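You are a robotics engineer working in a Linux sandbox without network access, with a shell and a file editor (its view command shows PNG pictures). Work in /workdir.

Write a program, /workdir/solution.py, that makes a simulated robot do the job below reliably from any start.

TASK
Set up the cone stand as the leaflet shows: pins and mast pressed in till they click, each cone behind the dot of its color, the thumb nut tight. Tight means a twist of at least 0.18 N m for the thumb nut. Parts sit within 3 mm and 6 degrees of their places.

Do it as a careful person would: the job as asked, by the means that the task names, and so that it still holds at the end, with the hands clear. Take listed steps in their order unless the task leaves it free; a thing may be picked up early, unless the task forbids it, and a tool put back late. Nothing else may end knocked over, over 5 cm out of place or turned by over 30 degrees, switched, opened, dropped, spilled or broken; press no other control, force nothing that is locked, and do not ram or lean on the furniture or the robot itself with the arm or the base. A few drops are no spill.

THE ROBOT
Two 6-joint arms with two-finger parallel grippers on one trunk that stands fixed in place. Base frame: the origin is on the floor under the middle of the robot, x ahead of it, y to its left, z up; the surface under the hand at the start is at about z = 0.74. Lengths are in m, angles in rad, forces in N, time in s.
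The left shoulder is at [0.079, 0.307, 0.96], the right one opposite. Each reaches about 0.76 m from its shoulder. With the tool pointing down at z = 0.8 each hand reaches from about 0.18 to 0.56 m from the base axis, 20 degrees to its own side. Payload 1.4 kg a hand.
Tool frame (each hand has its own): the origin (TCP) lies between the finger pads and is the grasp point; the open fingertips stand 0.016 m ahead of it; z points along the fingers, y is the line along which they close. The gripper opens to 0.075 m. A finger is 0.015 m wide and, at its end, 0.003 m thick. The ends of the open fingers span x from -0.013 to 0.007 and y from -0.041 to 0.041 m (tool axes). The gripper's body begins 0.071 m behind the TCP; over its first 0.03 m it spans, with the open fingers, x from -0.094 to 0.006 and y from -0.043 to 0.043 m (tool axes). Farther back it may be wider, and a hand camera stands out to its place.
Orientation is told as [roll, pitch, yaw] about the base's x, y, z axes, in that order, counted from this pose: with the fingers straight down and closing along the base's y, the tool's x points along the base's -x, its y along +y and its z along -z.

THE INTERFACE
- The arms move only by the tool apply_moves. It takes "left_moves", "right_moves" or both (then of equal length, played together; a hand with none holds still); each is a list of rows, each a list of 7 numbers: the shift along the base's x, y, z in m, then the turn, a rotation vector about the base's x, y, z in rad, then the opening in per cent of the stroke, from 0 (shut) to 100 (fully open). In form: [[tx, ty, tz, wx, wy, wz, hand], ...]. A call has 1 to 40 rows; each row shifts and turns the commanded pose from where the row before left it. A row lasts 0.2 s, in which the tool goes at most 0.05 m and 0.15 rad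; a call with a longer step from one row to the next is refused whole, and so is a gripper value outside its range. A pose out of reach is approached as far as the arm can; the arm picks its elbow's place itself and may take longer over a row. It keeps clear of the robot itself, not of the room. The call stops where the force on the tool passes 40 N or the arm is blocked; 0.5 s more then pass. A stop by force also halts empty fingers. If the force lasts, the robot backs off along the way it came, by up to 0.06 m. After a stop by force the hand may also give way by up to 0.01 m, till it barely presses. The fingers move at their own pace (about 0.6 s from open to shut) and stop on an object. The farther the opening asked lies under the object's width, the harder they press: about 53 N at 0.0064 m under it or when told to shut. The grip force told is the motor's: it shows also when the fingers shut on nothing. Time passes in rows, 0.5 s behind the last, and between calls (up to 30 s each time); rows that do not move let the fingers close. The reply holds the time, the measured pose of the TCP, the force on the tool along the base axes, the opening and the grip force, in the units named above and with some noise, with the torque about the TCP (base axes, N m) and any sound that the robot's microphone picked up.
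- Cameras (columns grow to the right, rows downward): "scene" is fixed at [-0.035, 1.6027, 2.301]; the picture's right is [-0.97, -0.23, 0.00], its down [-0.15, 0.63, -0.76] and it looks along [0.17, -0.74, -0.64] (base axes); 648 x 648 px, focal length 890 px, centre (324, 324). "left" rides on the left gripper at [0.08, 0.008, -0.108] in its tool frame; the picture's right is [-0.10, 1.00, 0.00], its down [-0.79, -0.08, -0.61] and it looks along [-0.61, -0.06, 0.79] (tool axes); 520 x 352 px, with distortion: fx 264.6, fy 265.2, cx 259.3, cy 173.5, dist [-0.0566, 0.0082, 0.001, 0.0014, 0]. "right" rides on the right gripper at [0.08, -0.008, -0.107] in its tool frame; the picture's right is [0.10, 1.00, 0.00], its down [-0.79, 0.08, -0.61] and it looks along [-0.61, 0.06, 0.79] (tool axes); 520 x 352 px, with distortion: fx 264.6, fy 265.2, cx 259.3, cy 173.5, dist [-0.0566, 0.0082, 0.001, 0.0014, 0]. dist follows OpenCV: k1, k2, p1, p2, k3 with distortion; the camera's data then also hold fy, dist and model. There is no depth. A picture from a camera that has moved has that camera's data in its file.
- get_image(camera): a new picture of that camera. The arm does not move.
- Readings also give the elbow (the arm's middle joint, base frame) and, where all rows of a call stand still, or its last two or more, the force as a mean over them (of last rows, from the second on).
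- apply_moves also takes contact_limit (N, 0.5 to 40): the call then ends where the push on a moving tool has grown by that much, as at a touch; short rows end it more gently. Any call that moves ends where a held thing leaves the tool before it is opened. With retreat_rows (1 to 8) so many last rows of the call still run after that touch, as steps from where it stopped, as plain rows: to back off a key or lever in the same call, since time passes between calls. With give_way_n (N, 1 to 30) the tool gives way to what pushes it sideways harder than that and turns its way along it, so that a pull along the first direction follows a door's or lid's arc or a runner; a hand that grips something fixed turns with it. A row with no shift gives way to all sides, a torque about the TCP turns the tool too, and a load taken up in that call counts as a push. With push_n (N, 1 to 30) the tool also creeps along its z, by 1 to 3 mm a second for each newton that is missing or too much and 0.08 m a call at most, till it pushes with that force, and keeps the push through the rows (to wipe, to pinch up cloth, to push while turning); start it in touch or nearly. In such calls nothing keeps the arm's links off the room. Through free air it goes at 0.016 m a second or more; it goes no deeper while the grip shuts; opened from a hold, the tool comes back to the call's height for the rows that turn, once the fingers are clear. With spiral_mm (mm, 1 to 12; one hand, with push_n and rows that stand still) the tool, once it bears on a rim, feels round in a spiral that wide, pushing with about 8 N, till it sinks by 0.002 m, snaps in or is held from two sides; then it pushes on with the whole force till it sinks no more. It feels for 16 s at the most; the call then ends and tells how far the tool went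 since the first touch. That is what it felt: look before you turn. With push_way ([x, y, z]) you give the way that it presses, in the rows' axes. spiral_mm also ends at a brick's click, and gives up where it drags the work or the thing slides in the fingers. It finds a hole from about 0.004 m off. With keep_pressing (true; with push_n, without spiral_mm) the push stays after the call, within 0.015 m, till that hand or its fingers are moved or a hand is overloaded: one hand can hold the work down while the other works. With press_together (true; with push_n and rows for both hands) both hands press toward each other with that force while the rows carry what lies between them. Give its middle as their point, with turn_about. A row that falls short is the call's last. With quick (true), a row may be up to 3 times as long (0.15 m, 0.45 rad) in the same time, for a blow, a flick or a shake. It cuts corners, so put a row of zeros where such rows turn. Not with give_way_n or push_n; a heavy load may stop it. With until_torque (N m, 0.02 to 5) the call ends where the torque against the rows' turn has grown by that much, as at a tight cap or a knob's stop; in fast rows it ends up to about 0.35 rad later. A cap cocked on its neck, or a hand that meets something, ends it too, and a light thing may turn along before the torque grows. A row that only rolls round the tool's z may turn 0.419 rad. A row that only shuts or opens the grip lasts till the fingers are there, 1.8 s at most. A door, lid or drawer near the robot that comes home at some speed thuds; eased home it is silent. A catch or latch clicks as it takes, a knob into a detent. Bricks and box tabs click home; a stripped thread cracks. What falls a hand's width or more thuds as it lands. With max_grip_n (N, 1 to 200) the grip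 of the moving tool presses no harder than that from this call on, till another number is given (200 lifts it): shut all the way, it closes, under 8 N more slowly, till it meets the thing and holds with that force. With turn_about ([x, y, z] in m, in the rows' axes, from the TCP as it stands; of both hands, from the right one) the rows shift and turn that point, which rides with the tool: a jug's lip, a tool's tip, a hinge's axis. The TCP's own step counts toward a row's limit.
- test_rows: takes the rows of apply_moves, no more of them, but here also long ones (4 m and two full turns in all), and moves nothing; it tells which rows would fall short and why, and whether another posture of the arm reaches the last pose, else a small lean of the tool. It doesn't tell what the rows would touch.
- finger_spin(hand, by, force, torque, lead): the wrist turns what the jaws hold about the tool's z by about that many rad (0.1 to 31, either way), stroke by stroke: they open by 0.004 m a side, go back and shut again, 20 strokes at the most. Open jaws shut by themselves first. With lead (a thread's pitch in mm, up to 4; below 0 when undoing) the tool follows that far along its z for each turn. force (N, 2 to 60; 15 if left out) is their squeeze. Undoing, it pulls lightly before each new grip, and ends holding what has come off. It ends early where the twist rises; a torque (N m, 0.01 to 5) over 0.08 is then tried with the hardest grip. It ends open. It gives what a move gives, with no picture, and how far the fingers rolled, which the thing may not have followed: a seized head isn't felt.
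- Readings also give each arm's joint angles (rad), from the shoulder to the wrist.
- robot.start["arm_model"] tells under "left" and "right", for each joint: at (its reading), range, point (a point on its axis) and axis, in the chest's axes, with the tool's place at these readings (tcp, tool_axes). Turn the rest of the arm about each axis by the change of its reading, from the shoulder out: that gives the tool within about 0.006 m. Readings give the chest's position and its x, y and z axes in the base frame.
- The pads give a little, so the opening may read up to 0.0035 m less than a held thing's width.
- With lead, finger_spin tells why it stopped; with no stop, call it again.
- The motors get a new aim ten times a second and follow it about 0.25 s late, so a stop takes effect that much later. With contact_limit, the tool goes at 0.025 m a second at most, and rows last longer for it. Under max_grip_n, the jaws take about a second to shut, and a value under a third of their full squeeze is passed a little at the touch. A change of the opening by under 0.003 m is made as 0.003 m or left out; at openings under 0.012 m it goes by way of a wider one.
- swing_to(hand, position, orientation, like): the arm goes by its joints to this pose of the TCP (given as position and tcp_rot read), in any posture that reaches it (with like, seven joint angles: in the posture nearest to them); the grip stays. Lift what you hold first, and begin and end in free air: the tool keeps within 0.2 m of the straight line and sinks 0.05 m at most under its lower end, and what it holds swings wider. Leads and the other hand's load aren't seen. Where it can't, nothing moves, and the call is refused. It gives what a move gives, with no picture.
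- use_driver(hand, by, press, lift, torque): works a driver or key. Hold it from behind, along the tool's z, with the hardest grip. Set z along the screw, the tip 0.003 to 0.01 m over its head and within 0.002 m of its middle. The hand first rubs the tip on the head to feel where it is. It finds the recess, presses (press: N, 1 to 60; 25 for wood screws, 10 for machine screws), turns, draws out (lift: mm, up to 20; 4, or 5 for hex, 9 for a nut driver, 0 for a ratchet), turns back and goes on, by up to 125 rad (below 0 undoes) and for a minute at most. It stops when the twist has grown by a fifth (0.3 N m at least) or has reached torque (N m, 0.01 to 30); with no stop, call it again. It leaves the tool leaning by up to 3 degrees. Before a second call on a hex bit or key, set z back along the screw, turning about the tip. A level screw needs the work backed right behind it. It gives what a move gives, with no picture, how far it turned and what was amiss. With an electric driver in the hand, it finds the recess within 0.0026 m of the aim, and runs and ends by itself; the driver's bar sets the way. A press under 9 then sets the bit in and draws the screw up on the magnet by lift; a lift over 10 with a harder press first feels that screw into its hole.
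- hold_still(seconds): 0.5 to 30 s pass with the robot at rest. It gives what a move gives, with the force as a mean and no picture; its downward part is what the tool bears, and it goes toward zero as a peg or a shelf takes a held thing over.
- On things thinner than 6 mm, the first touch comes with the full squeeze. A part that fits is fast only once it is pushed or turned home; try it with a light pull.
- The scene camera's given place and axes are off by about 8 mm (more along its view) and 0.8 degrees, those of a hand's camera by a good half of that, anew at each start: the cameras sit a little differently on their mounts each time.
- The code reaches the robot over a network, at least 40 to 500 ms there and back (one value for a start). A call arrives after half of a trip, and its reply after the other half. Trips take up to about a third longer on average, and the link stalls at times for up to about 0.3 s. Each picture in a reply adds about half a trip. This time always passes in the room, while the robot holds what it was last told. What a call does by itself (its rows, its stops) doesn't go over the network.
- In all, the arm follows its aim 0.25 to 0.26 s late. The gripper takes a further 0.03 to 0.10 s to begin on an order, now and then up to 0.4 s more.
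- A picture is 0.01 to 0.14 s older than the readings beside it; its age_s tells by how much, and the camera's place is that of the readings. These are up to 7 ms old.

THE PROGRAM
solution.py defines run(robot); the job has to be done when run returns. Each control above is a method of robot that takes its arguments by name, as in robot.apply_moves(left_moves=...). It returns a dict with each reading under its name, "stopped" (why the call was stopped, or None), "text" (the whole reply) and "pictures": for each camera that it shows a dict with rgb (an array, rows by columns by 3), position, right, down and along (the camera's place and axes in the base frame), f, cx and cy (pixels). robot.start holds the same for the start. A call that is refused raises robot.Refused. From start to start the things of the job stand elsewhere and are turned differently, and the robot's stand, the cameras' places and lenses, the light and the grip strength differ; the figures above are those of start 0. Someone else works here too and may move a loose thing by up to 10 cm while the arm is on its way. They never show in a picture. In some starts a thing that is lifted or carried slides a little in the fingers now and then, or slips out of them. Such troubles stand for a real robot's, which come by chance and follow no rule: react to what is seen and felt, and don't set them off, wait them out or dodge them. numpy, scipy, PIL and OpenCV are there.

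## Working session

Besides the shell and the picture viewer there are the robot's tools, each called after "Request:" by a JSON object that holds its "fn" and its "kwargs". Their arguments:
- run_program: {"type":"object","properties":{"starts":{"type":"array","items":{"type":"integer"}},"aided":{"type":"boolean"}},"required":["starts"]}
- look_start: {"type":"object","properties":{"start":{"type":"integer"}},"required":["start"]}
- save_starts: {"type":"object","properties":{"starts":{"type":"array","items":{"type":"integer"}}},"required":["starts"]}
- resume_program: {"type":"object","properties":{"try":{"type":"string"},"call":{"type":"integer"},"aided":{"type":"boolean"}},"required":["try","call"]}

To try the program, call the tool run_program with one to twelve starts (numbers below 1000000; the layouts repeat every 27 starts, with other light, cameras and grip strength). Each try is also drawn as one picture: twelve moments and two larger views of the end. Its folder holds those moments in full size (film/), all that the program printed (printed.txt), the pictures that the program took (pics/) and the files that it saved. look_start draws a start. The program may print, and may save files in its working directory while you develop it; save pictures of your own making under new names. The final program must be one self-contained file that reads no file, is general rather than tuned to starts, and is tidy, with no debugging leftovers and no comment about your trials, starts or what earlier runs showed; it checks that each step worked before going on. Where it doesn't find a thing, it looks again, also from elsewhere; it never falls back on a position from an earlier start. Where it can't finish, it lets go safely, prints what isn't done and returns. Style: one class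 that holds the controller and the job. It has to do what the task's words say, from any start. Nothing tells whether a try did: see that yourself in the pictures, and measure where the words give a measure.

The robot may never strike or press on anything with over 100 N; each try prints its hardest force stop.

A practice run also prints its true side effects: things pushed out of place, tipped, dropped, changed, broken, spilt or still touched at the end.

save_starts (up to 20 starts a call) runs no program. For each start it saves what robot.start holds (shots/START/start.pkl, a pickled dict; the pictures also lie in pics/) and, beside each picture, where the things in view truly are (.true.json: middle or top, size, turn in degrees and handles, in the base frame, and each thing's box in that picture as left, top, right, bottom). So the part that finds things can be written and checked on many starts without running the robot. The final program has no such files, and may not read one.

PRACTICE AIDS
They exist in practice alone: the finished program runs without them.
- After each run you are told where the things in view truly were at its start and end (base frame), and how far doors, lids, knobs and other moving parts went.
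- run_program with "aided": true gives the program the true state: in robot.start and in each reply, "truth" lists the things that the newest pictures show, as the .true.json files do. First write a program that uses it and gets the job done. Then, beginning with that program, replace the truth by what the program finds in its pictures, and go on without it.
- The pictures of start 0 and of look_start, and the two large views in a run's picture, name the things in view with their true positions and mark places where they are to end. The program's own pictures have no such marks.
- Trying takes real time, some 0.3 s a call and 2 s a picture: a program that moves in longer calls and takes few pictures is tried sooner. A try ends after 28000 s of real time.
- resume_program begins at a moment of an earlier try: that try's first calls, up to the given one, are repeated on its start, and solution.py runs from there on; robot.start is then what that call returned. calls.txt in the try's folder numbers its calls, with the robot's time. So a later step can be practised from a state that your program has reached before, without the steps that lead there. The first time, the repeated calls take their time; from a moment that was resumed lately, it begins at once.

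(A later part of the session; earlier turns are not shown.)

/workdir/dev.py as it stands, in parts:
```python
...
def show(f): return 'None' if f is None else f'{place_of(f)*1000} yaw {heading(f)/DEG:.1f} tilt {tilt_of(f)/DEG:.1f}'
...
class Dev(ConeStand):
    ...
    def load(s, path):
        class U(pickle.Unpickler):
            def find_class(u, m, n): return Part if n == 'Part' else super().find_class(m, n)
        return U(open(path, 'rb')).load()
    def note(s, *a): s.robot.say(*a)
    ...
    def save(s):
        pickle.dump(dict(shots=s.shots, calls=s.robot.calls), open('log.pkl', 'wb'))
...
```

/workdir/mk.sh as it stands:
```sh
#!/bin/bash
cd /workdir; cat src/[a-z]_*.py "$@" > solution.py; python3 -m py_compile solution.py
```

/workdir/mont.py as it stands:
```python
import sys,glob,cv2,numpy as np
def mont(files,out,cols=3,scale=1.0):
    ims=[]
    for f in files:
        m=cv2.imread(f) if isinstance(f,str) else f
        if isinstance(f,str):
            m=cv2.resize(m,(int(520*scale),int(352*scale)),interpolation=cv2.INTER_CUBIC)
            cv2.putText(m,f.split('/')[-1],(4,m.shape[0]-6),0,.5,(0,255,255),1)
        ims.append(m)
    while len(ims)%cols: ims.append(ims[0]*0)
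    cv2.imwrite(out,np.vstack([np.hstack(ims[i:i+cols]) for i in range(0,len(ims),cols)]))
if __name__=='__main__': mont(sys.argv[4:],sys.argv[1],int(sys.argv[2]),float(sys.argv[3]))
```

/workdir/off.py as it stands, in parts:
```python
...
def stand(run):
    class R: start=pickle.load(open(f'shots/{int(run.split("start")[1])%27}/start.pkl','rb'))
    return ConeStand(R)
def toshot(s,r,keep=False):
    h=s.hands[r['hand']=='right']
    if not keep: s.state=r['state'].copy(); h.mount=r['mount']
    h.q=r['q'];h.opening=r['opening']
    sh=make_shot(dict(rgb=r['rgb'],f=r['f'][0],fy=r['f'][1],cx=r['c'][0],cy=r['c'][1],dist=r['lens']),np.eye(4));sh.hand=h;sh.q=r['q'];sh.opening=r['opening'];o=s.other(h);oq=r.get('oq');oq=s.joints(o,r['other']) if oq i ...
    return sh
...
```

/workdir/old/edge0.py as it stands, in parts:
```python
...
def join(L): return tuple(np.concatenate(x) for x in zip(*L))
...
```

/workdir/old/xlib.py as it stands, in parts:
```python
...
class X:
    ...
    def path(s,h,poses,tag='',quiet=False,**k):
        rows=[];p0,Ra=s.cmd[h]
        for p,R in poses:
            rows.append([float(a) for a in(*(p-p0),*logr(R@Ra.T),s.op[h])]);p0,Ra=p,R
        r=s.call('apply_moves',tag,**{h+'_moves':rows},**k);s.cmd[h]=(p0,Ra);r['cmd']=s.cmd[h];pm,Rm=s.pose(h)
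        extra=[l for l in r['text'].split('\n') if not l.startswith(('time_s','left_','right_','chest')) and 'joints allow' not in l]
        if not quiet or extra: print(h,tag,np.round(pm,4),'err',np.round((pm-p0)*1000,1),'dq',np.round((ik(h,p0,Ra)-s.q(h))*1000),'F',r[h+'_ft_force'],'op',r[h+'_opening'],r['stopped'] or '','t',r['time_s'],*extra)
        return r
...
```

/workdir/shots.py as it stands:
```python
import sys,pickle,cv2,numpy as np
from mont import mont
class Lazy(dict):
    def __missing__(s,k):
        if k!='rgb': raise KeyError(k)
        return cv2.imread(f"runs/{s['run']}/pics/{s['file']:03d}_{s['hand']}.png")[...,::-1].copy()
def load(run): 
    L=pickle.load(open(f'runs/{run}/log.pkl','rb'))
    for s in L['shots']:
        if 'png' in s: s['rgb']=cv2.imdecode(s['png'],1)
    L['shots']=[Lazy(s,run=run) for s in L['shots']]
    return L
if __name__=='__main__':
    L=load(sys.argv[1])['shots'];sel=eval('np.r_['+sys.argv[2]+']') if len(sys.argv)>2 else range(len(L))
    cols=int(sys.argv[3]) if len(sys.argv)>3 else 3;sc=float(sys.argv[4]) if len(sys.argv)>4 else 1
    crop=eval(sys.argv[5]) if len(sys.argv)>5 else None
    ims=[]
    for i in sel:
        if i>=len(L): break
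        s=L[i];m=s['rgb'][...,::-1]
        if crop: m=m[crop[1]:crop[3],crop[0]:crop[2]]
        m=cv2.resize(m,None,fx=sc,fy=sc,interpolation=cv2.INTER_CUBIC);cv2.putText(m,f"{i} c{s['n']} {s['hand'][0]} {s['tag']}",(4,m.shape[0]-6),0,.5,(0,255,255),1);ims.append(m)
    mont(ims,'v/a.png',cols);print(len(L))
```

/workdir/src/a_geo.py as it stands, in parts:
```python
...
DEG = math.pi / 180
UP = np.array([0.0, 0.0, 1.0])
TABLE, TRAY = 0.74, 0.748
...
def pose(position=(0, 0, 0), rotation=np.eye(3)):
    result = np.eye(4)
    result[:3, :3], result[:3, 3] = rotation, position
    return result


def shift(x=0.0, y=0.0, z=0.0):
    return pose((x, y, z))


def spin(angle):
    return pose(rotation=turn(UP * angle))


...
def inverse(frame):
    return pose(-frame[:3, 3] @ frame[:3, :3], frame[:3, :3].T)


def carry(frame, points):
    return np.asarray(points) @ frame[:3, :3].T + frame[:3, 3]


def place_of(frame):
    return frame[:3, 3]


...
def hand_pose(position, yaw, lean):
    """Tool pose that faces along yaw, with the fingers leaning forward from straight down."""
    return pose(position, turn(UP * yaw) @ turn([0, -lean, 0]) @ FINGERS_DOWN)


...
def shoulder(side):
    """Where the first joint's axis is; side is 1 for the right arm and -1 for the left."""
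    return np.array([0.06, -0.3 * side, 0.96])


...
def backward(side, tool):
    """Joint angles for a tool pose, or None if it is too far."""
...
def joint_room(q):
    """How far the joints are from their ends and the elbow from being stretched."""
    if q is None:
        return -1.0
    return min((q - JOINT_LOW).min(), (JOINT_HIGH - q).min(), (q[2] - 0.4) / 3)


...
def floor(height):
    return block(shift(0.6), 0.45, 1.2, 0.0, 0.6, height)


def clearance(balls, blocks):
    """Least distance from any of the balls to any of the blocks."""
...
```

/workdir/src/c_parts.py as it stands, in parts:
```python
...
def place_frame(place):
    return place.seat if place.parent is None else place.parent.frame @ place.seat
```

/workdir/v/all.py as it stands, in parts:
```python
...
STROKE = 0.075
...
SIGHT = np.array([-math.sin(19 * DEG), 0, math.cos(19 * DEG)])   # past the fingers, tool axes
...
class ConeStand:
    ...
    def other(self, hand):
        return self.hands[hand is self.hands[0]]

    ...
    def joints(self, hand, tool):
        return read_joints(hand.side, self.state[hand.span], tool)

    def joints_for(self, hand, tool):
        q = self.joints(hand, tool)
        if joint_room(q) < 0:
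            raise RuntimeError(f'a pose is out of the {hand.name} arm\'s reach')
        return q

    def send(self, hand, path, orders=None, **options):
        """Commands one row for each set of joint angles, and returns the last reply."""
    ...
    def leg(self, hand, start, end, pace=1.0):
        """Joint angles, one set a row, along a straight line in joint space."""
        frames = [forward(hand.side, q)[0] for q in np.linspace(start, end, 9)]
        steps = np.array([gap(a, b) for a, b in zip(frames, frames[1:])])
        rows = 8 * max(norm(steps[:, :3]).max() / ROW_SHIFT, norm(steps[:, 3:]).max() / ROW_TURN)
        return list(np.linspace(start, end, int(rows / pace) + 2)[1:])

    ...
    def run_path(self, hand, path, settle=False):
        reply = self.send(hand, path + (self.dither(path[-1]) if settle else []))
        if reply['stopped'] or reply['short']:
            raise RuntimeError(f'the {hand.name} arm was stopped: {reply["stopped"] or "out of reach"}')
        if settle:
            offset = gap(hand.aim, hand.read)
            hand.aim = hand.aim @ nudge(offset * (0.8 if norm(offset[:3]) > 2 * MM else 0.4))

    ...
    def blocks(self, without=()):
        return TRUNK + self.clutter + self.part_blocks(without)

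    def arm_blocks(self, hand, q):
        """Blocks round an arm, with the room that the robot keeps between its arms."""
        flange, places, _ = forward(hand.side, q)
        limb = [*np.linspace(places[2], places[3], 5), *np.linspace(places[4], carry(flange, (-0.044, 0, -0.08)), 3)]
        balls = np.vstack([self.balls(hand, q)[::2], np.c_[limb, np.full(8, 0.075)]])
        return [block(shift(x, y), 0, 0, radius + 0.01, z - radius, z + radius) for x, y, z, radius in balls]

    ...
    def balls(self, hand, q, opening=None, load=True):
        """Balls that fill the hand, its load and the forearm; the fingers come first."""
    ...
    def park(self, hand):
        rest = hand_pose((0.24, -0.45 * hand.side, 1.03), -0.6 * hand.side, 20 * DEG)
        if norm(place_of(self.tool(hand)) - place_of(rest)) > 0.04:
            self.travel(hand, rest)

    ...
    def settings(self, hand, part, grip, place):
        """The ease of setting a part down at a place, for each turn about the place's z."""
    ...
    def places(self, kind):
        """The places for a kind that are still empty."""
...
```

```bash
cd /workdir; ls runs/019_start2 runs/019_start1; wc runs/019_start*/log.txt; sed -n 1,110p runs/019_start2/log.txt | cut -c1-190
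```

```text
runs/019_start1:
calls.txt
cp_01_pin.pkl
cp_02_.pkl
film
film.png
log.pkl
log.txt
pics
printed.txt
solution.py

runs/019_start2:
calls.txt
cp_01_pin.pkl
cp_02_pin.pkl
cp_03_pin.pkl
cp_04_pin.pkl
cp_05_holder.pkl
cp_06_holder.pkl
cp_07_holder.pkl
cp_08_holder.pkl
cp_09_cone.pkl
cp_10_cone.pkl
cp_11_cone.pkl
cp_12_cone.pkl
cp_13_mast.pkl
cp_14_.pkl
film
film.png
log.pkl
log.txt
pics
printed.txt
solution.py
   311   5104  24998 runs/019_start1/log.txt
   989  16105  80609 runs/019_start2/log.txt
  1300  21209 105607 total
[65 t118] base [415.3  78.3 740. ] yaw 8.9 tilt 0.0 ['yellow', 'green', 'red', 'blue']
[65 t118]   base  [415.3  78.3 740. ] yaw 8.9 tilt 0.0
[65 t118]   socket  [457.7  85.  761. ] yaw 8.9 tilt 0.0
[65 t118]   rack  [408.2 397.5 745.2] yaw 1.8 tilt 0.1
[65 t118]   block  [487.2 430.1 745.3] yaw 1.8 tilt 0.1
[65 t118]   pin  [405.4 487.5 749.2] yaw 1.8 tilt 0.1
[65 t118]   pin  [407.3 427.5 749.2] yaw 1.8 tilt 0.1
[65 t118]   pin  [409.2 367.5 749.1] yaw 1.8 tilt 0.1
[65 t118]   pin  [411.1 307.6 749.1] yaw 1.8 tilt 0.1
[65 t118]   mast  [487.2 430.1 745.3] yaw 1.8 tilt 0.1
[65 t118]   cone yellow [ 521.8 -312.4  744.7] yaw -91.4 tilt 0.5
[65 t118]   cone green [ 405.  -159.2  746.1] yaw -89.9 tilt 0.5
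[65 t118]   cone red [ 399.9 -294.6  743.5] yaw -89.6 tilt 0.5
[65 t118]   cone blue [ 482.6 -132.9  744.4] yaw -90.0 tilt 0.6
[65 t118]   bar  [ 267.2 -128.9  750.9] yaw 11.0 tilt 3.3
[65 t118]   holder  [434.5 547.4 742.1] yaw -89.8 tilt 10.5
[65 t118]   holder  [267.2 169.3 738.9] yaw -90.3 tilt 1.7
[65 t118]   holder  [296.  596.3 742.5] yaw -89.8 tilt 4.2
[65 t118]   holder  [350.2 332.5 744.6] yaw -89.8 tilt 0.9
[65 t118]   nut  [488.3 328.9 743.3] yaw -90.1 tilt 3.1
[65 t118] checkpoint 01_pin call 65 cpu 16
[65 t118] GRASP pin  left az 15 lean 25 follow 1 roll 0 ease 0.99 [409.2 367.5 749.1] yaw 1.8 tilt 0.1
[68 t125]   fit sight pin 1.00 d [-0.8  1.6  0.9] z 750.1 tilt 0.8
[70 t129]   fit sight pin 1.00 d [-2.5 -1.7  0.1] z 750.2 tilt 0.6
[72 t133]   fit sight pin 0.96 d [ 2.6  0.5 -1.8] z 748.4 tilt 0.8
[74 t138]   shut 10.5
[76 t140] measure pin [0] own 0.95/69 [] grip [ 0.2  0.2  0.5  0.6 -1.6  0. ]
[76 t140] DELIVER pin base [416.1 -30.8 749. ] yaw 8.9 tilt 0.0
[78 t147] measure pin [1] own 0.82/59 [] grip [-0.4  1.2  0.6  0.1 -1.2 -0.2]
[78 t147]     at [ 2.4  0.4 61.3] ERR [-0.  -0.1 -1.7] tilt 2.1/1
[80 t151] measure pin [1] own 0.96/68 [] grip [-0.3  0.3 -0.2  0.  -0.5  0. ]
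[80 t151]     at [ 1.6  1.7 24.4] ERR [-0.6  0.2 -1.6] tilt 0.8/3
[85 t164] measure pin [1] own 0.85/64 [] grip [-0.8 -1.5  0.4 -0.4  1.8 -0. ]
[85 t164]     at [-1.9  0.2 14.5] ERR [-0.5 -0.1 -2.5] tilt 1.9/4
[90 t179]   bear 2 w1.0 aim 8.3 at [-3.6  0.4  9.3] rot [-0.4  0.2 -0.1] F [0.4 0.9 1.4]
[91 t181]   bear 2 w1.0 aim 2.3 at [-2.6  0.   9.1] rot [-0.3  0.  -0.1] F [ 3.  -2.  -0.4]
[92 t183]   bear 3 w1.5 aim 2.1 at [-1.6  0.1  8.8] rot [-0.3 -0.1 -0.1] F [-0.1 -0.4  3.8]
[93 t185]   bear 4 w2.0 aim 2.0 at [-2.1  0.1  8.5] rot [-0.4 -0.3 -0.1] F [-1.8  1.4  4.1]
[94 t187]   bear 0 w0.0 aim 9.9 at [-2.   1.1 11. ] rot [-0.2 -0.1 -0.2] F [-4.2  4.1 -2.1]
[96 t188] measure pin [1] own 0.89/63 [] grip [ 1.5 -0.3  0.2  0.4 -1.4  0. ]
[96 t188]     at [-2.6  2.5 13.3] ERR [ 0.1 -0.3 -1.7] tilt 1.0/3
[101 t201] measure pin [1] own 0.92/65 [] grip [-0.6  0.7  1.3 -0.   0.3  0.1]
[101 t201]     at [-0.9  2.5 13.9] ERR [-0.5 -0.1 -2.1] tilt 0.8/4
[106 t216]   bear 2 w1.0 aim 7.7 at [-2.   0.5  9.4] rot [-0.2  0.3 -0.1] F [-0.4 -0.6  1.5]
[107 t218]   bear 2 w1.0 aim 2.4 at [-1.6  0.1  8.6] rot [-0.1  0.1 -0.1] F [-2.4  1.7  3.5]
[108 t220]   bear 3 w1.5 aim 2.0 at [-1.9 -0.9  8.7] rot [-0.4 -0.1 -0.3] F [ 2.9 -2.8  3.8]
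[109 t222]   bear 4 w2.0 aim 2.0 at [-1.6 -0.6  8.5] rot [-0.7 -0.3 -0.2] F [0.  0.6 5.7]
[110 t224]   bear 0 w0.0 aim 9.9 at [-0.5 -0.4 12.3] rot [-0.2 -0.3 -0.3] F [-5.7  7.6 -1.4]
[112 t225] measure pin [1] own 0.94/64 [] grip [ 0.2 -0.1 -0.3 -0.  -0.6  0. ]
[112 t225]     at [ 0.8 -0.7 17.7] ERR [ 0.  -0.1 -1.3] tilt 0.9/3
[117 t238] measure pin [1] own 0.87/61 [] grip [-1.1 -0.7  1.1 -0.2  1.7 -0. ]
[117 t238]     at [-1.9  1.5 14.3] ERR [-0.8  0.2 -1.7] tilt 2.0/4
[122 t253]   bear 2 w1.0 aim 9.0 at [-2.3  1.2  9.4] rot [-0.2  0.4  0.1] F [0.5 0.3 2.4]
[123 t255]   bear 2 w1.0 aim 2.4 at [-0.7 -0.1  7.9] rot [-0.1 -0.2  0. ] F [ 1.5 -1.1  2.5]
[124 t257]   bear 2 w1.0 aim 2.0 at [ 1.1 -0.3  6.8] rot [-0.1 -0.4  0.1] F [ 0.2 -0.6  1. ]
[125 t259]   bear 3 w1.5 aim 2.0 at [ 0.3 -0.9  5.9] rot [-0.3 -0.2 -0.1] F [-1.3  0.8  0.9]
[126 t261]   bear 4 w2.0 aim 2.0 at [-0.3 -1.2  4.6] rot [-0.6 -0.3 -0. ] F [ 2.7 -1.8  4.3]
[127 t263]   bear 0 w0.0 aim 6.0 at [ 0.4 -0.5  5.9] rot [-0.3 -0.3  0. ] F [-2.7  1.9 -1.1]
[128 t264]   bear 8 w0.0 aim 3.9 at [-1.8 -2.3  2.7] rot [-0.7 -0.4 -0.2] F [-4.2  5.2  5.5]
[129 t265]   bear 12 w0.0 aim 0.7 at [-3.5 -2.7 -0.7] rot [-0.8 -0.2 -0. ] F [ 0.9  1.5 10.6]
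[130 t267]   bear 16 w0.0 aim -2.7 at [-3.1 -2.7 -1.9] rot [-1.  -0.4  0.1] F [ 2.5 -2.7 14.2]
[131 t268]    >> heard: snap
[131 t268]   bear 20 w0.0 aim -3.9 at [-5.5 -1.5 -7.4] rot [-1.3  0.   0.1] F [ 1.7  0.1 15.8]
[132 t270]   bear 0 w0.0 aim -1.0 at [-0.  -0.5 -2. ] rot [-0.4 -0.6  0.4] F [-4.   4.1 -6.2]
[136 t273] confirm pin [1, 0] 0.91 [ 0.3 -0.4  0.6 -0.   0.8 -0.7]
[136 t273]   placed ERR [-1.6 -0.1  0. ] tilt 0.0/1
[136 t273] checkpoint 02_pin call 136 cpu 22
[136 t273] GRASP pin  left az 0 lean 25 follow 1 roll 0 ease 1.00 [411.1 307.6 749.1] yaw 1.8 tilt 0.1
[139 t280]   fit sight pin 0.90 d [-0.   1.8  0.6] z 749.7 tilt 0.3
[141 t285]   fit sight pin 0.93 d [-3.5  0.6  0.7] z 750.4 tilt 0.7
[143 t289]   fit sight pin 0.92 d [ 0.1 -1.3  0.6] z 750.9 tilt 1.1
[144 t291]   shut 10.9
[146 t293] measure pin [0] own 0.91/68 [] grip [ 3.3 -0.4 -2.5 -0.  -2.9  0. ]
[146 t293] DELIVER pin base [404.5  40.  749. ] yaw 8.8 tilt 0.0
[148 t298] measure pin [1] own 0.99/73 [] grip [-0.5  0.6  2.2  0.  -1.8  0.3]
[148 t298]     at [ 1.5  1.8 61.3] ERR [-0.2 -0.3 -1.7] tilt 2.5/1
[150 t302] measure pin [1] own 0.95/70 [] grip [ 0.5  0.  -0.5  0.1  0.2  0.1]
[150 t302]     at [ 0.3  0.9 22.8] ERR [ 0.1 -0.8 -2.2] tilt 0.3/4
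[155 t314] measure pin [1] own 0.96/71 [] grip [ 0.2 -0.3 -0.1  0.  -0.4  0.1]
[155 t314]     at [ 0.3  0.  13.7] ERR [-0.1 -0.4 -2.3] tilt 0.3/4
[156 t317]   bear 2 w1.0 aim 6.7 at [-0.6 -0.7  9.1] rot [-0.1 -0.  -0.1] F [ 1.1 -0.7  5.2]
[157 t319]   bear 2 w1.0 aim 2.1 at [ 0.  -1.5  9. ] rot [-0.2 -0.3  0.1] F [-1.6  2.   3.4]
[158 t321]   bear 3 w1.5 aim 2.0 at [ 0.  -1.   7.8] rot [-0.3 -0.3 -0.1] F [ 0.9 -1.2  4.3]
[159 t323]   bear 4 w2.0 aim 2.0 at [-0.4 -2.5  8.1] rot [-0.4 -0.5 -0.1] F [-0.7  1.3  6.9]
[160 t325]   bear 0 w0.0 aim 9.5 at [ 0.2  1.1 10. ] rot [-0.3 -0.1  0.1] F [-6.4  4.3 -1. ]
[162 t326] measure pin [1] own 0.91/67 [] grip [-0.7 -1.3 -0.5 -0.1  0.5 -0.1]
[162 t326]     at [-2.9  2.7 11.6] ERR [-0.6 -0.4 -2.4] tilt 1.1/5
[167 t339] measure pin [1] own 0.97/72 [] grip [ 0.1  1.3  1.4  0.1 -0.1  0. ]
[167 t339]     at [ 1.4  1.3 15.9] ERR [-0.1 -0.1 -2.1] tilt 0.3/4
[172 t354]   bear 2 w1.0 aim 7.8 at [-2.7  1.   8.7] rot [-0.2  0.4  0.1] F [ 0.4 -0.5  0.2]
[173 t356]   bear 2 w1.0 aim 2.0 at [-1.2  0.1  8.4] rot [-0.2 -0.   0. ] F [-1.1  0.7  3.6]
[174 t358]   bear 3 w1.5 aim 2.0 at [-2.1 -0.7  7.9] rot [-0.2 -0.  -0.2] F [0.9 0.7 5.6]
[175 t360]   bear 4 w2.0 aim 2.0 at [-1.8 -0.2  6.9] rot [-0.3 -0.2  0.1] F [-1.6  1.4  5.4]
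[176 t362]   bear 0 w0.0 aim 8.3 at [-0.8 -0.6 10. ] rot [-0.  -0.3  0.1] F [-7.9  7.4  0.2]
[178 t363] measure pin [1] own 0.90/66 [] grip [ 0.3 -0.2  1.  -0.1  0.2  0.1]
[178 t363]     at [-2.8  3.1 12. ] ERR [-0.8  0.  -2. ] tilt 0.8/4
[180 t367] measure pin [1] own 0.96/70 [] grip [-0.4  0.6  0.8  0.  -0.3  0.1]
[180 t367]     at [-0.   0.8 15.7] ERR [-0.4 -0.6 -2.3] tilt 0.3/4
[185 t382]   bear 2 w1.0 aim 7.7 at [-1.6  0.7  9.4] rot [-0.2  0.1  0. ] F [-0.1  0.5  1.1]
[186 t384]   bear 2 w1.0 aim 2.4 at [ 1.6 -0.9  7.8] rot [-0.2 -0.5 -0.1] F [-1.8  1.9  1.3]
[187 t386]   bear 2 w1.0 aim 2.0 at [ 2.7 -0.9  6.8] rot [-0.2 -0.7  0.1] F [-1.1 -0.6  2.2]
[188 t388]   bear 3 w1.5 aim 2.0 at [ 1.3 -2.8  5.7] rot [-0.4 -0.5  0. ] F [ 2.2 -1.7  5.1]
[189 t390]   bear 4 w2.0 aim 2.0 at [ 0.7 -2.1  4.2] rot [-0.6 -0.5  0.1] F [-3.3  3.5  2.7]
[190 t392]   bear 8 w0.0 aim 2.2 at [ 0.2 -3.   3.5] rot [-0.8 -0.6  0.1] F [ 2.5 -2.5  6.3]
[191 t393]   bear 12 w0.0 aim 1.5 at [-0.2 -3.1  1.2] rot [-0.9 -0.4  0.2] F [ 2.1 -3.2  7.9]
[192 t394]   bear 16 w0.0 aim -0.8 at [-2.  -3.4 -0.9] rot [-1.  -0.3  0. ] F [ 2.6 -0.3 14.1]
[193 t395]   bear 20 w0.0 aim -2.9 at [-3.1 -3.3 -2.8] rot [-1.2 -0.   0.2] F [-1.2  1.5 18.8]
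[194 t397]   bear 24 w0.0 aim -4.8 at [-3.9 -2.  -4.5] rot [-1.5  0.3  0.3] F [-2.3  2.4 20.2]
[195 t398]    >> heard: snap
[195 t398]   bear 28 w0.0 aim -6.5 at [ -7.8  -2.1 -10.7] rot [-1.6  0.8  0.2] F [ 1.5 -0.8 22.3]
```

View /workdir/runs/019_start2/film.png

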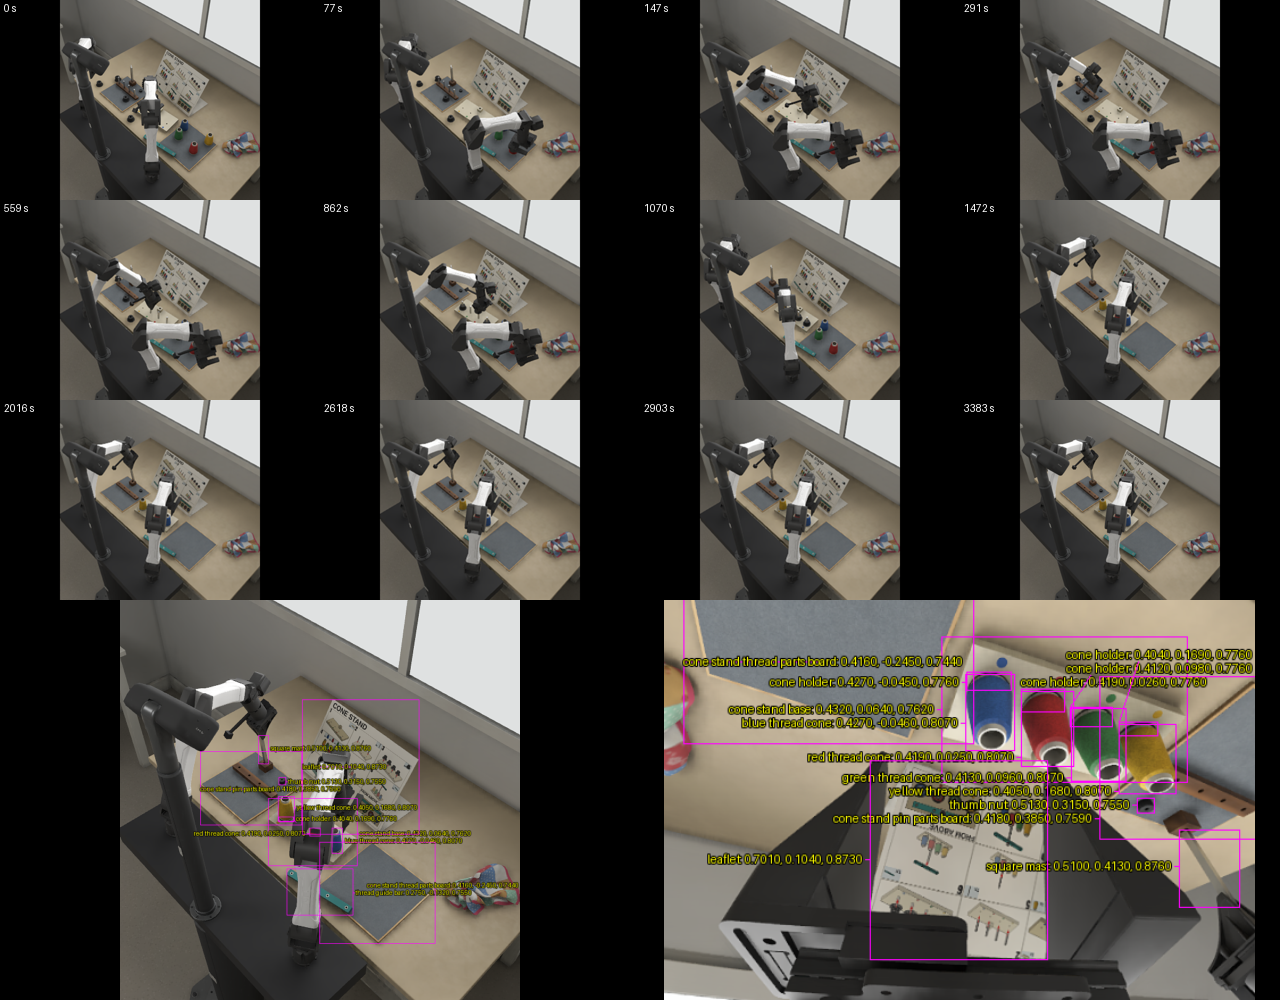

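```bash
cd /workdir; grep -E "GRASP|TROUBLE|confirm|placed|checkpoint|PULL" runs/019_start2/log.txt | cut -c1-150 | sed -n '9,62p' | grep -v checkpoint; echo; grep -E "GRASP|TROUBLE|confirm|placed|PULL|>>|fit sight|  base" runs/019_start1/log.txt | cut -c1-200 | head -32
```

```text
[200 t403] GRASP pin  left az 15 lean 25 follow 1 roll 0 ease 0.99 [407.3 427.5 749.2] yaw 1.8 tilt 0.1
[278 t567] confirm pin [1, 0] 0.89 [ 2.8 -1.8 -4.  -0.8 -0.2  0.2]
[278 t567]   placed ERR [-1.7  0.1  0. ] tilt 0.0/3
[278 t567] GRASP pin  left az 30 lean 25 follow 1 roll 0 ease 1.00 [405.4 487.5 749.2] yaw 1.8 tilt 0.1
[315 t643] confirm pin [1, 0] 1.0 [ 0.5 -0.3 -0.4  0.1  0.5 -0.4]
[315 t643]   placed ERR [-0.2 -0.3  0. ] tilt 0.0/0
[315 t643] GRASP holder  left az 90 lean 20 follow 1 roll 0 ease 0.90 [350.2 332.5 744.6] yaw -89.8 tilt 0.9
[328 t674] TROUBLE RuntimeError('the base does not show where it was') ['fit_next:1846', 'deliver:1986', 'deliver:1635', 'measure:1988', 'measure:1375
[354 t726] confirm holder [1, 1] 0.79 [ 0.3  0.1 -1.   0.   0.7  2. ]
[354 t726]   placed ERR [ 0.8 -0.3  0. ] tilt 0.0/0
[354 t726] GRASP holder  right az 165 lean 20 follow 1 roll 0 ease 0.89 [267.2 169.3 738.9] yaw -90.3 tilt 1.7
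[391 t802] confirm holder [1, 0] 0.78 [-0.4 -2.2 -2.1  0.3  0.1 -0. ]
[391 t802]   placed ERR [0.4 0.9 0. ] tilt 0.0/0
[391 t802] GRASP holder  left az 135 lean 12 follow 1 roll 0 ease 0.96 [296.  596.3 742.5] yaw -89.8 tilt 4.2
[428 t893] confirm holder [1, 0] 0.72 [ 0.3 -0.4 -1.3  0.1 -0.3 -0.6]
[428 t893]   placed ERR [-0.1 -0.5  0. ] tilt 0.0/0
[428 t893] GRASP holder  left az 135 lean 12 follow 1 roll 0 ease 0.96 [434.5 547.4 742.1] yaw -89.8 tilt 10.5
[456 t954] confirm holder [1, 0] 0.75 [-0.5 -0.2 -1.5  0.1 -0.7 -0.5]
[456 t954]   placed ERR [ 1.3 -0.9  0. ] tilt 0.0/0
[456 t954] GRASP cone yellow right az 105 lean 42 follow 1 roll 0 ease 0.66 [ 521.8 -312.4  744.7] yaw -91.4 tilt 0.5
[502 t1062] confirm cone [0, 1] 0.85 [ 0.8 -0.   1.2  0.6  0.1 -1.7]
[502 t1062]   placed ERR [-0.2  1.7  0.5] tilt 0.0/0
[502 t1062] GRASP cone green right az 105 lean 30 follow 1 roll 0 ease 0.80 [ 405.  -159.2  746.1] yaw -89.9 tilt 0.5
[543 t1149] confirm cone [1, 1] 0.91 [ 0.3 -2.8 -0.6 -0.3  0.2 -1.1]
[543 t1149]   placed ERR [-0.7  2.1  0.5] tilt 0.0/0
[543 t1149] GRASP cone red right az 90 lean 23 follow 1 roll 0 ease 0.87 [ 402.3 -295.1  747.2] yaw -89.6 tilt 0.1
[577 t1220] confirm cone [1, 0] 0.91 [-1.  -1.8 -0.   0.1 -0.2  0.9]
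[577 t1220]   placed ERR [0.9 1.5 0.5] tilt 0.0/0
[577 t1220] GRASP cone blue right az 105 lean 15 follow 1 roll 0 ease 0.95 [ 485.4 -133.9  745.7] yaw -89.5 tilt 1.6
[595 t1255] TROUBLE RuntimeError('the base does not show where it was') ['fit_next:1846', 'deliver:1986', 'deliver:1638', 'line_up:1659', 'measure:198
[624 t1315] confirm cone [1, 0] 0.9 [-1.6 -3.4  0.4 -1.  -0.  -0.1]
[624 t1315]   placed ERR [0.4 0.9 0.5] tilt 0.0/0
[624 t1315] GRASP mast  left az 0 lean 18 follow 1 roll 0 ease 0.96 [487.2 430.1 745.3] yaw 1.8 tilt 0.1
[639 t1349] TROUBLE RuntimeError('the base does not show where it was') ['fit_next:1846', 'deliver:1986', 'deliver:1635', 'measure:1988', 'measure:137
[647 t1367] TROUBLE RuntimeError('the base does not show where it was') ['fit_next:1846', 'deliver:1986', 'deliver:1635', 'measure:1988', 'measure:137
[655 t1381] TROUBLE RuntimeError('the base does not show where it was') ['fit_next:1846', 'deliver:1986', 'deliver:1635', 'measure:1988', 'measure:137
[663 t1396] TROUBLE RuntimeError('the base does not show where it was') ['fit_next:1846', 'deliver:1986', 'deliver:1635', 'measure:1988', 'measure:137
[671 t1411] TROUBLE RuntimeError('the base does not show where it was') ['fit_next:1846', 'deliver:1986', 'deliver:1635', 'measure:1988', 'measure:137
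[679 t1426] TROUBLE RuntimeError('the base does not show where it was') ['fit_next:1846', 'deliver:1986', 'deliver:1635', 'measure:1988', 'measure:137
[839 t1788] TROUBLE RuntimeError('the mast does not go in') ['let_go:1889', 'deliver:1986', 'deliver:1643']
[1004 t2154] TROUBLE RuntimeError('the mast does not go in') ['let_go:1889', 'deliver:1986', 'deliver:1643']
[1166 t2512] TROUBLE RuntimeError('the mast does not go in') ['let_go:1889', 'deliver:1986', 'deliver:1643']

[65 t118]   base  [ 494.7 -146.1  740. ] yaw 2.6 tilt 0.0
[65 t118] PULL [ 494.7 -146.1  740. ] yaw 2.6 tilt 0.0 -> [ 405.  -146.1  740. ] yaw 2.6 tilt 0.0
[65 t118] GRASP socket  right az 0 lean 20 follow 1 roll 0 ease 0.98 [ 537.6 -144.2  761. ] yaw 2.6 tilt 0.0
[73 t139]   fit sight socket 0.44 d [-0.4 -1.6  0.5] z 761.7 tilt 0.8
[73 t139] TROUBLE RuntimeError('the socket is not where it was') ['fit_next:1837', 'bring_base_near:1790', 'pull_base:1998', 'pull_base:1804', 'grasp:1979', 'grasp:1591', 'sight:1617']
[81 t154] PULL [ 494.8 -146.1  740. ] yaw 2.5 tilt 0.0 -> [ 405.  -146.1  740. ] yaw 2.5 tilt 0.0
[81 t154] GRASP socket  right az 0 lean 20 follow 1 roll 0 ease 0.98 [ 537.8 -144.2  761. ] yaw 2.5 tilt 0.0
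[95 t186]   base [ 446.9 -147.3  740. ] yaw 0.8 tilt 0.0
[95 t186] PULL [ 446.9 -147.3  740. ] yaw 0.8 tilt 0.0 -> [ 405.  -147.3  740. ] yaw 0.8 tilt 0.0
[95 t186] GRASP socket  right az 0 lean 10 follow 1 roll 0 ease 0.98 [ 489.9 -146.7  761. ] yaw 0.8 tilt 0.0
[109 t215]   base [ 439.6 -146.7  740. ] yaw 0.7 tilt 0.0
[109 t215] PULL [ 439.6 -146.7  740. ] yaw 0.7 tilt 0.0 -> [ 405.  -146.7  740. ] yaw 0.7 tilt 0.0
[109 t215] GRASP socket  right az 0 lean 10 follow 1 roll 0 ease 0.98 [ 482.6 -146.1  761. ] yaw 0.7 tilt 0.0
[123 t243]   base [ 440.8 -145.9  740. ] yaw 0.8 tilt 0.0
[123 t243] PULL [ 440.8 -145.9  740. ] yaw 0.8 tilt 0.0 -> [ 405.  -145.9  740. ] yaw 0.8 tilt 0.0
[123 t243] GRASP socket  right az 0 lean 10 follow 1 roll 0 ease 0.98 [ 483.8 -145.3  761. ] yaw 0.8 tilt 0.0
[140 t281]   base [ 441.  -146.8  740. ] yaw 0.8 tilt 0.0
[140 t281] PULL [ 441.  -146.8  740. ] yaw 0.8 tilt 0.0 -> [ 405.  -146.8  740. ] yaw 0.8 tilt 0.0
[140 t281] GRASP socket  right az 0 lean 10 follow 1 roll 0 ease 0.98 [ 484.  -146.2  761. ] yaw 0.8 tilt 0.0
[156 t316]   base [ 439.2 -145.3  740. ] yaw 0.9 tilt 0.0
[156 t316] PULL [ 439.2 -145.3  740. ] yaw 0.9 tilt 0.0 -> [ 405.  -145.3  740. ] yaw 0.9 tilt 0.0
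[156 t316] GRASP socket  right az 0 lean 10 follow 1 roll 0 ease 0.98 [ 482.2 -144.7  761. ] yaw 0.9 tilt 0.0
[170 t344]   base [ 442.  -146.1  740. ] yaw 0.9 tilt 0.0
[170 t344] PULL [ 442.  -146.1  740. ] yaw 0.9 tilt 0.0 -> [ 405.  -146.1  740. ] yaw 0.9 tilt 0.0
[170 t344] GRASP socket  right az 0 lean 10 follow 1 roll 0 ease 0.98 [ 485.  -145.5  761. ] yaw 0.9 tilt 0.0
[184 t372]   base [ 439.4 -145.3  740. ] yaw 0.9 tilt 0.0
[184 t372] PULL [ 439.4 -145.3  740. ] yaw 0.9 tilt 0.0 -> [ 405.  -145.3  740. ] yaw 0.9 tilt 0.0
[184 t372] GRASP socket  right az 0 lean 10 follow 1 roll 0 ease 0.98 [ 482.4 -144.6  761. ] yaw 0.9 tilt 0.0
[200 t407]   base [ 441.4 -145.   740. ] yaw 0.8 tilt 0.0
[200 t407] PULL [ 441.4 -145.   740. ] yaw 0.8 tilt 0.0 -> [ 405. -145.  740.] yaw 0.8 tilt 0.0
[200 t407] GRASP socket  right az 0 lean 10 follow 1 roll 0 ease 0.98 [ 484.4 -144.4  761. ] yaw 0.8 tilt 0.0
[215 t439]   base [ 439.8 -144.9  740. ] yaw 0.8 tilt 0.0
```

```bash
cd /workdir; cat > x1.py <<'E'
def run(robot):
    s = Dev(robot); rec = []
    L, R = s.hands; s.ceiling = TABLE + .12
    s.park(R)
    for hand, goal in ((L, hand_pose((0.42, 0.08, 0.95), -.6, 25 * DEG)),):
        q0 = s.joints_for(hand, goal); s.run_path(hand, s.leg(hand, hand.q, q0))
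        d = 0
        for step, n in ((6, 4), (2, 6), (0, 3), (-6, 6), (-2, 6), (-1, 6), (0, 2), (4, 10)):
            for i in range(n):
                d += step; s.send(hand, [q0 + d * 1e-3 * np.array([1, 1, -1, 1, 1, 1])])
                qr = backward(hand.side, hand.read)
                s.note(d, (hand.q - q0) * 1000, (qr - q0) * 1000)
    s.save()
E
./mk.sh dev.py x1.py
cat >> off.py <<'E'
import types
sys.modules['partmod']=types.ModuleType('partmod');sys.modules['partmod'].Part=Part
def from_cp(path):
    s=stand(path.split('/')[1]);s.__dict__.update(pickle.load(open(path,'rb')));return s
def at_shot(s,r):
    s.state=r['state'].copy()
    for h,m in zip(s.hands,r['mounts']): h.mount=m;h.load=None
    for p,d in zip(s.parts,r['parts']):
        p.frame,p.seat,p.grip,p.done=d['frame'],d['seat'],d['grip'],d['done'];p.parent=None if d['parent'] is None else s.parts[d['parent']]
        p.hand=d['hand'] and s.hands[d['hand']=='right']
        if p.hand: p.hand.load=p
    sh=toshot(s,r);sh.hand.cream=r['cream'];return sh
E
cat > t6.py <<'E'
from off import *
run='019_start2';s=from_cp(f'runs/{run}/cp_02_pin.pkl');L=load(run)['shots']
r=[r for r in L if r['n']==78][0];sh=at_shot(s,r);part=s.hands[0].load;place=s.places('pin')[3];hand=part.hand;witness=s.other(hand)
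eases=s.settings(hand,part,part.grip,place);a=max(eases,key=eases.get)*DEG;seated=place_frame(place)@spin(a)@inverse(part.grip)
target=carry(place_frame(place),UP*place.entry)
arm=[piece for tool in (shift(z=.015)@seated,seated,seated@shift(z=-.05)) for piece in s.arm_blocks(hand,s.joints_for(hand,tool))]
print(show(seated))
for d in (.2,.24,.29,.34):
  for lean in (12,25,38,52):
    o=[]
    for ang in range(-90,91,15):
        away=target-shoulder(witness.side);tool=hand_pose(target,math.atan2(away[1],away[0])+ang*DEG,lean*DEG)@pose(-place_of(witness.mount)-d*SIGHT);q=s.joints(witness,tool)
        if joint_room(q)<.06: o.append('    .    ');continue
        b=s.balls(witness,q,STROKE);o.append(f'{clearance(b,s.blocks()+[floor(TRAY)])*1000:4.0f}/{clearance(b,arm)*1000:<4.0f}')
    print(d,lean,''.join(o))
E
python3 t6.py
```

```text
[416.6 -31.2 810.2] yaw 143.8 tilt 157.1
0.2 12   69/-94   69/-92   67/-92   69/-94   69/-97   66/-99   65/-101  64/-101  66/-101  69/-101  69/-101  69/-101  65/-101
0.2 25   63/-104  61/-105  65/-106  65/-102  65/-95   63/-96   59/-97   59/-96   55/-95   54/-97   56/-96   57/-95   48/-92 
0.2 38   51/-119  55/-108  56/-100  40/-87   37/-85   46/-81   45/-83   40/-84   42/-83   37/-84   35/-84   35/-83   28/-80 
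0.2 52     .      47/-75   38/-65   21/-40   18/-40   28/-40   31/-40   17/-45   15/-50   19/-53   11/-55    9/-56     .    
0.24 12   91/-90   91/-92   95/-97   88/-100  81/-102  76/-102  74/-102  74/-102  70/-102  69/-102  71/-102  71/-102  63/-102
0.24 25   77/-102  84/-107  66/-108  52/-103  49/-103  57/-94   58/-86   53/-86   54/-86   51/-86   49/-83   48/-81   43/-81 
0.24 38     .      57/-105  25/-88    7/-77    3/-58   15/-56   40/-55   33/-52   30/-53   35/-54   27/-53   24/-53   24/-53 
0.24 52     .      36/-82    1/-64  -17/-37  -17/-13   -9/-8    20/-9    14/-14    4/-20    3/-23    4/-23   -2/-21     .    
0.29 12  126/-88  131/-93  130/-102 122/-107 113/-103 103/-94   95/-91   91/-89   92/-84   91/-82   89/-82   87/-82   84/-77 
0.29 25     .      86/-104  66/-107  58/-105  57/-86   61/-76   75/-72   67/-66   63/-61   66/-56   63/-50   60/-45     .    
0.29 38     .      27/-107  -1/-81   -2/-60   -2/-36   -2/-28   12/-17   45/-10   35/-17   37/-22   38/-24   35/-24     .    
0.29 52     .        .     -19/-56  -19/-15  -19/20   -19/28   -18/34    28/27     6/21     8/17    12/15      .        .    
0.34 12     .        .     154/-107 148/-106 147/-90  139/-91  129/-91  123/-90  121/-78  123/-66  121/-65  119/-59     .    
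0.34 25     .        .      90/-93   89/-77   89/-69   89/-50   94/-38   99/-31   94/-27   95/-21   95/-17   94/-15     .    
0.34 38     .        .      26/-76   25/-42   25/-24   25/3     25/22    45/31    66/29    66/25    67/23      .        .    
0.34 52     .        .     -19/-47  -19/13   -19/38   -19/62   -19/79     4/74    47/68    45/64    47/62      .        .    
```

Request:
{"fn": "run_program", "kwargs": {"starts": [2], "aided": true}}

```text
start 2: the program ran to its end; ended at 46 s after 45 calls; force stops 0; side effects: none; picture: runs/020_start2/film.png
truly, at the start (base frame, m): cone stand base middle [0.432, 0.064, 0.762], turned -84.0 degrees; cone holder middle [0.332, 0.592, 0.755], turned 135.0 degrees; yellow thread cone middle [0.521, -0.329, 0.791], turned -73.0 degrees; cone holder middle [0.467, 0.538, 0.76], turned -71.0 degrees; green thread cone middle [0.411, -0.17, 0.791], turned -90.0 degrees; cone holder middle [0.286, 0.162, 0.755], turned -144.0 degrees; red thread cone middle [0.401, -0.305, 0.791], turned -90.0 degrees; cone holder middle [0.375, 0.323, 0.763], turned -14.0 degrees; blue thread cone middle [0.489, -0.147, 0.791], turned -118.0 degrees; thread guide bar middle [0.275, -0.132, 0.755], turned -81.0 degrees; spool pin middle [0.436, 0.475, 0.793], turned -90.0 degrees; spool pin middle [0.436, 0.415, 0.793], turned -90.0 degrees; spool pin middle [0.436, 0.355, 0.793], turned -90.0 degrees; spool pin middle [0.436, 0.295, 0.793], turned -90.0 degrees; square mast middle [0.516, 0.415, 0.843], turned -90.0 degrees; thumb nut middle [0.511, 0.315, 0.755], turned -90.0 degrees
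truly, at the end (base frame, m): cone stand base middle [0.432, 0.064, 0.762], turned -84.0 degrees; cone holder middle [0.332, 0.592, 0.755], turned 135.0 degrees; yellow thread cone middle [0.521, -0.329, 0.791], turned -73.0 degrees; cone holder middle [0.467, 0.538, 0.76], turned -71.0 degrees; green thread cone middle [0.411, -0.17, 0.791], turned -90.0 degrees; cone holder middle [0.286, 0.162, 0.755], turned -144.0 degrees; red thread cone middle [0.401, -0.305, 0.791], turned -90.0 degrees; cone holder middle [0.375, 0.323, 0.763], turned -14.0 degrees; blue thread cone middle [0.489, -0.147, 0.791], turned -118.0 degrees; thread guide bar middle [0.275, -0.132, 0.755], turned -81.0 degrees; spool pin middle [0.436, 0.475, 0.793], turned -90.0 degrees; spool pin middle [0.436, 0.415, 0.793], turned -90.0 degrees; spool pin middle [0.436, 0.355, 0.793], turned -90.0 degrees; spool pin middle [0.436, 0.295, 0.793], turned -90.0 degrees; square mast middle [0.516, 0.415, 0.843], turned -90.0 degrees; thumb nut middle [0.511, 0.315, 0.755], turned -90.0 degrees
```

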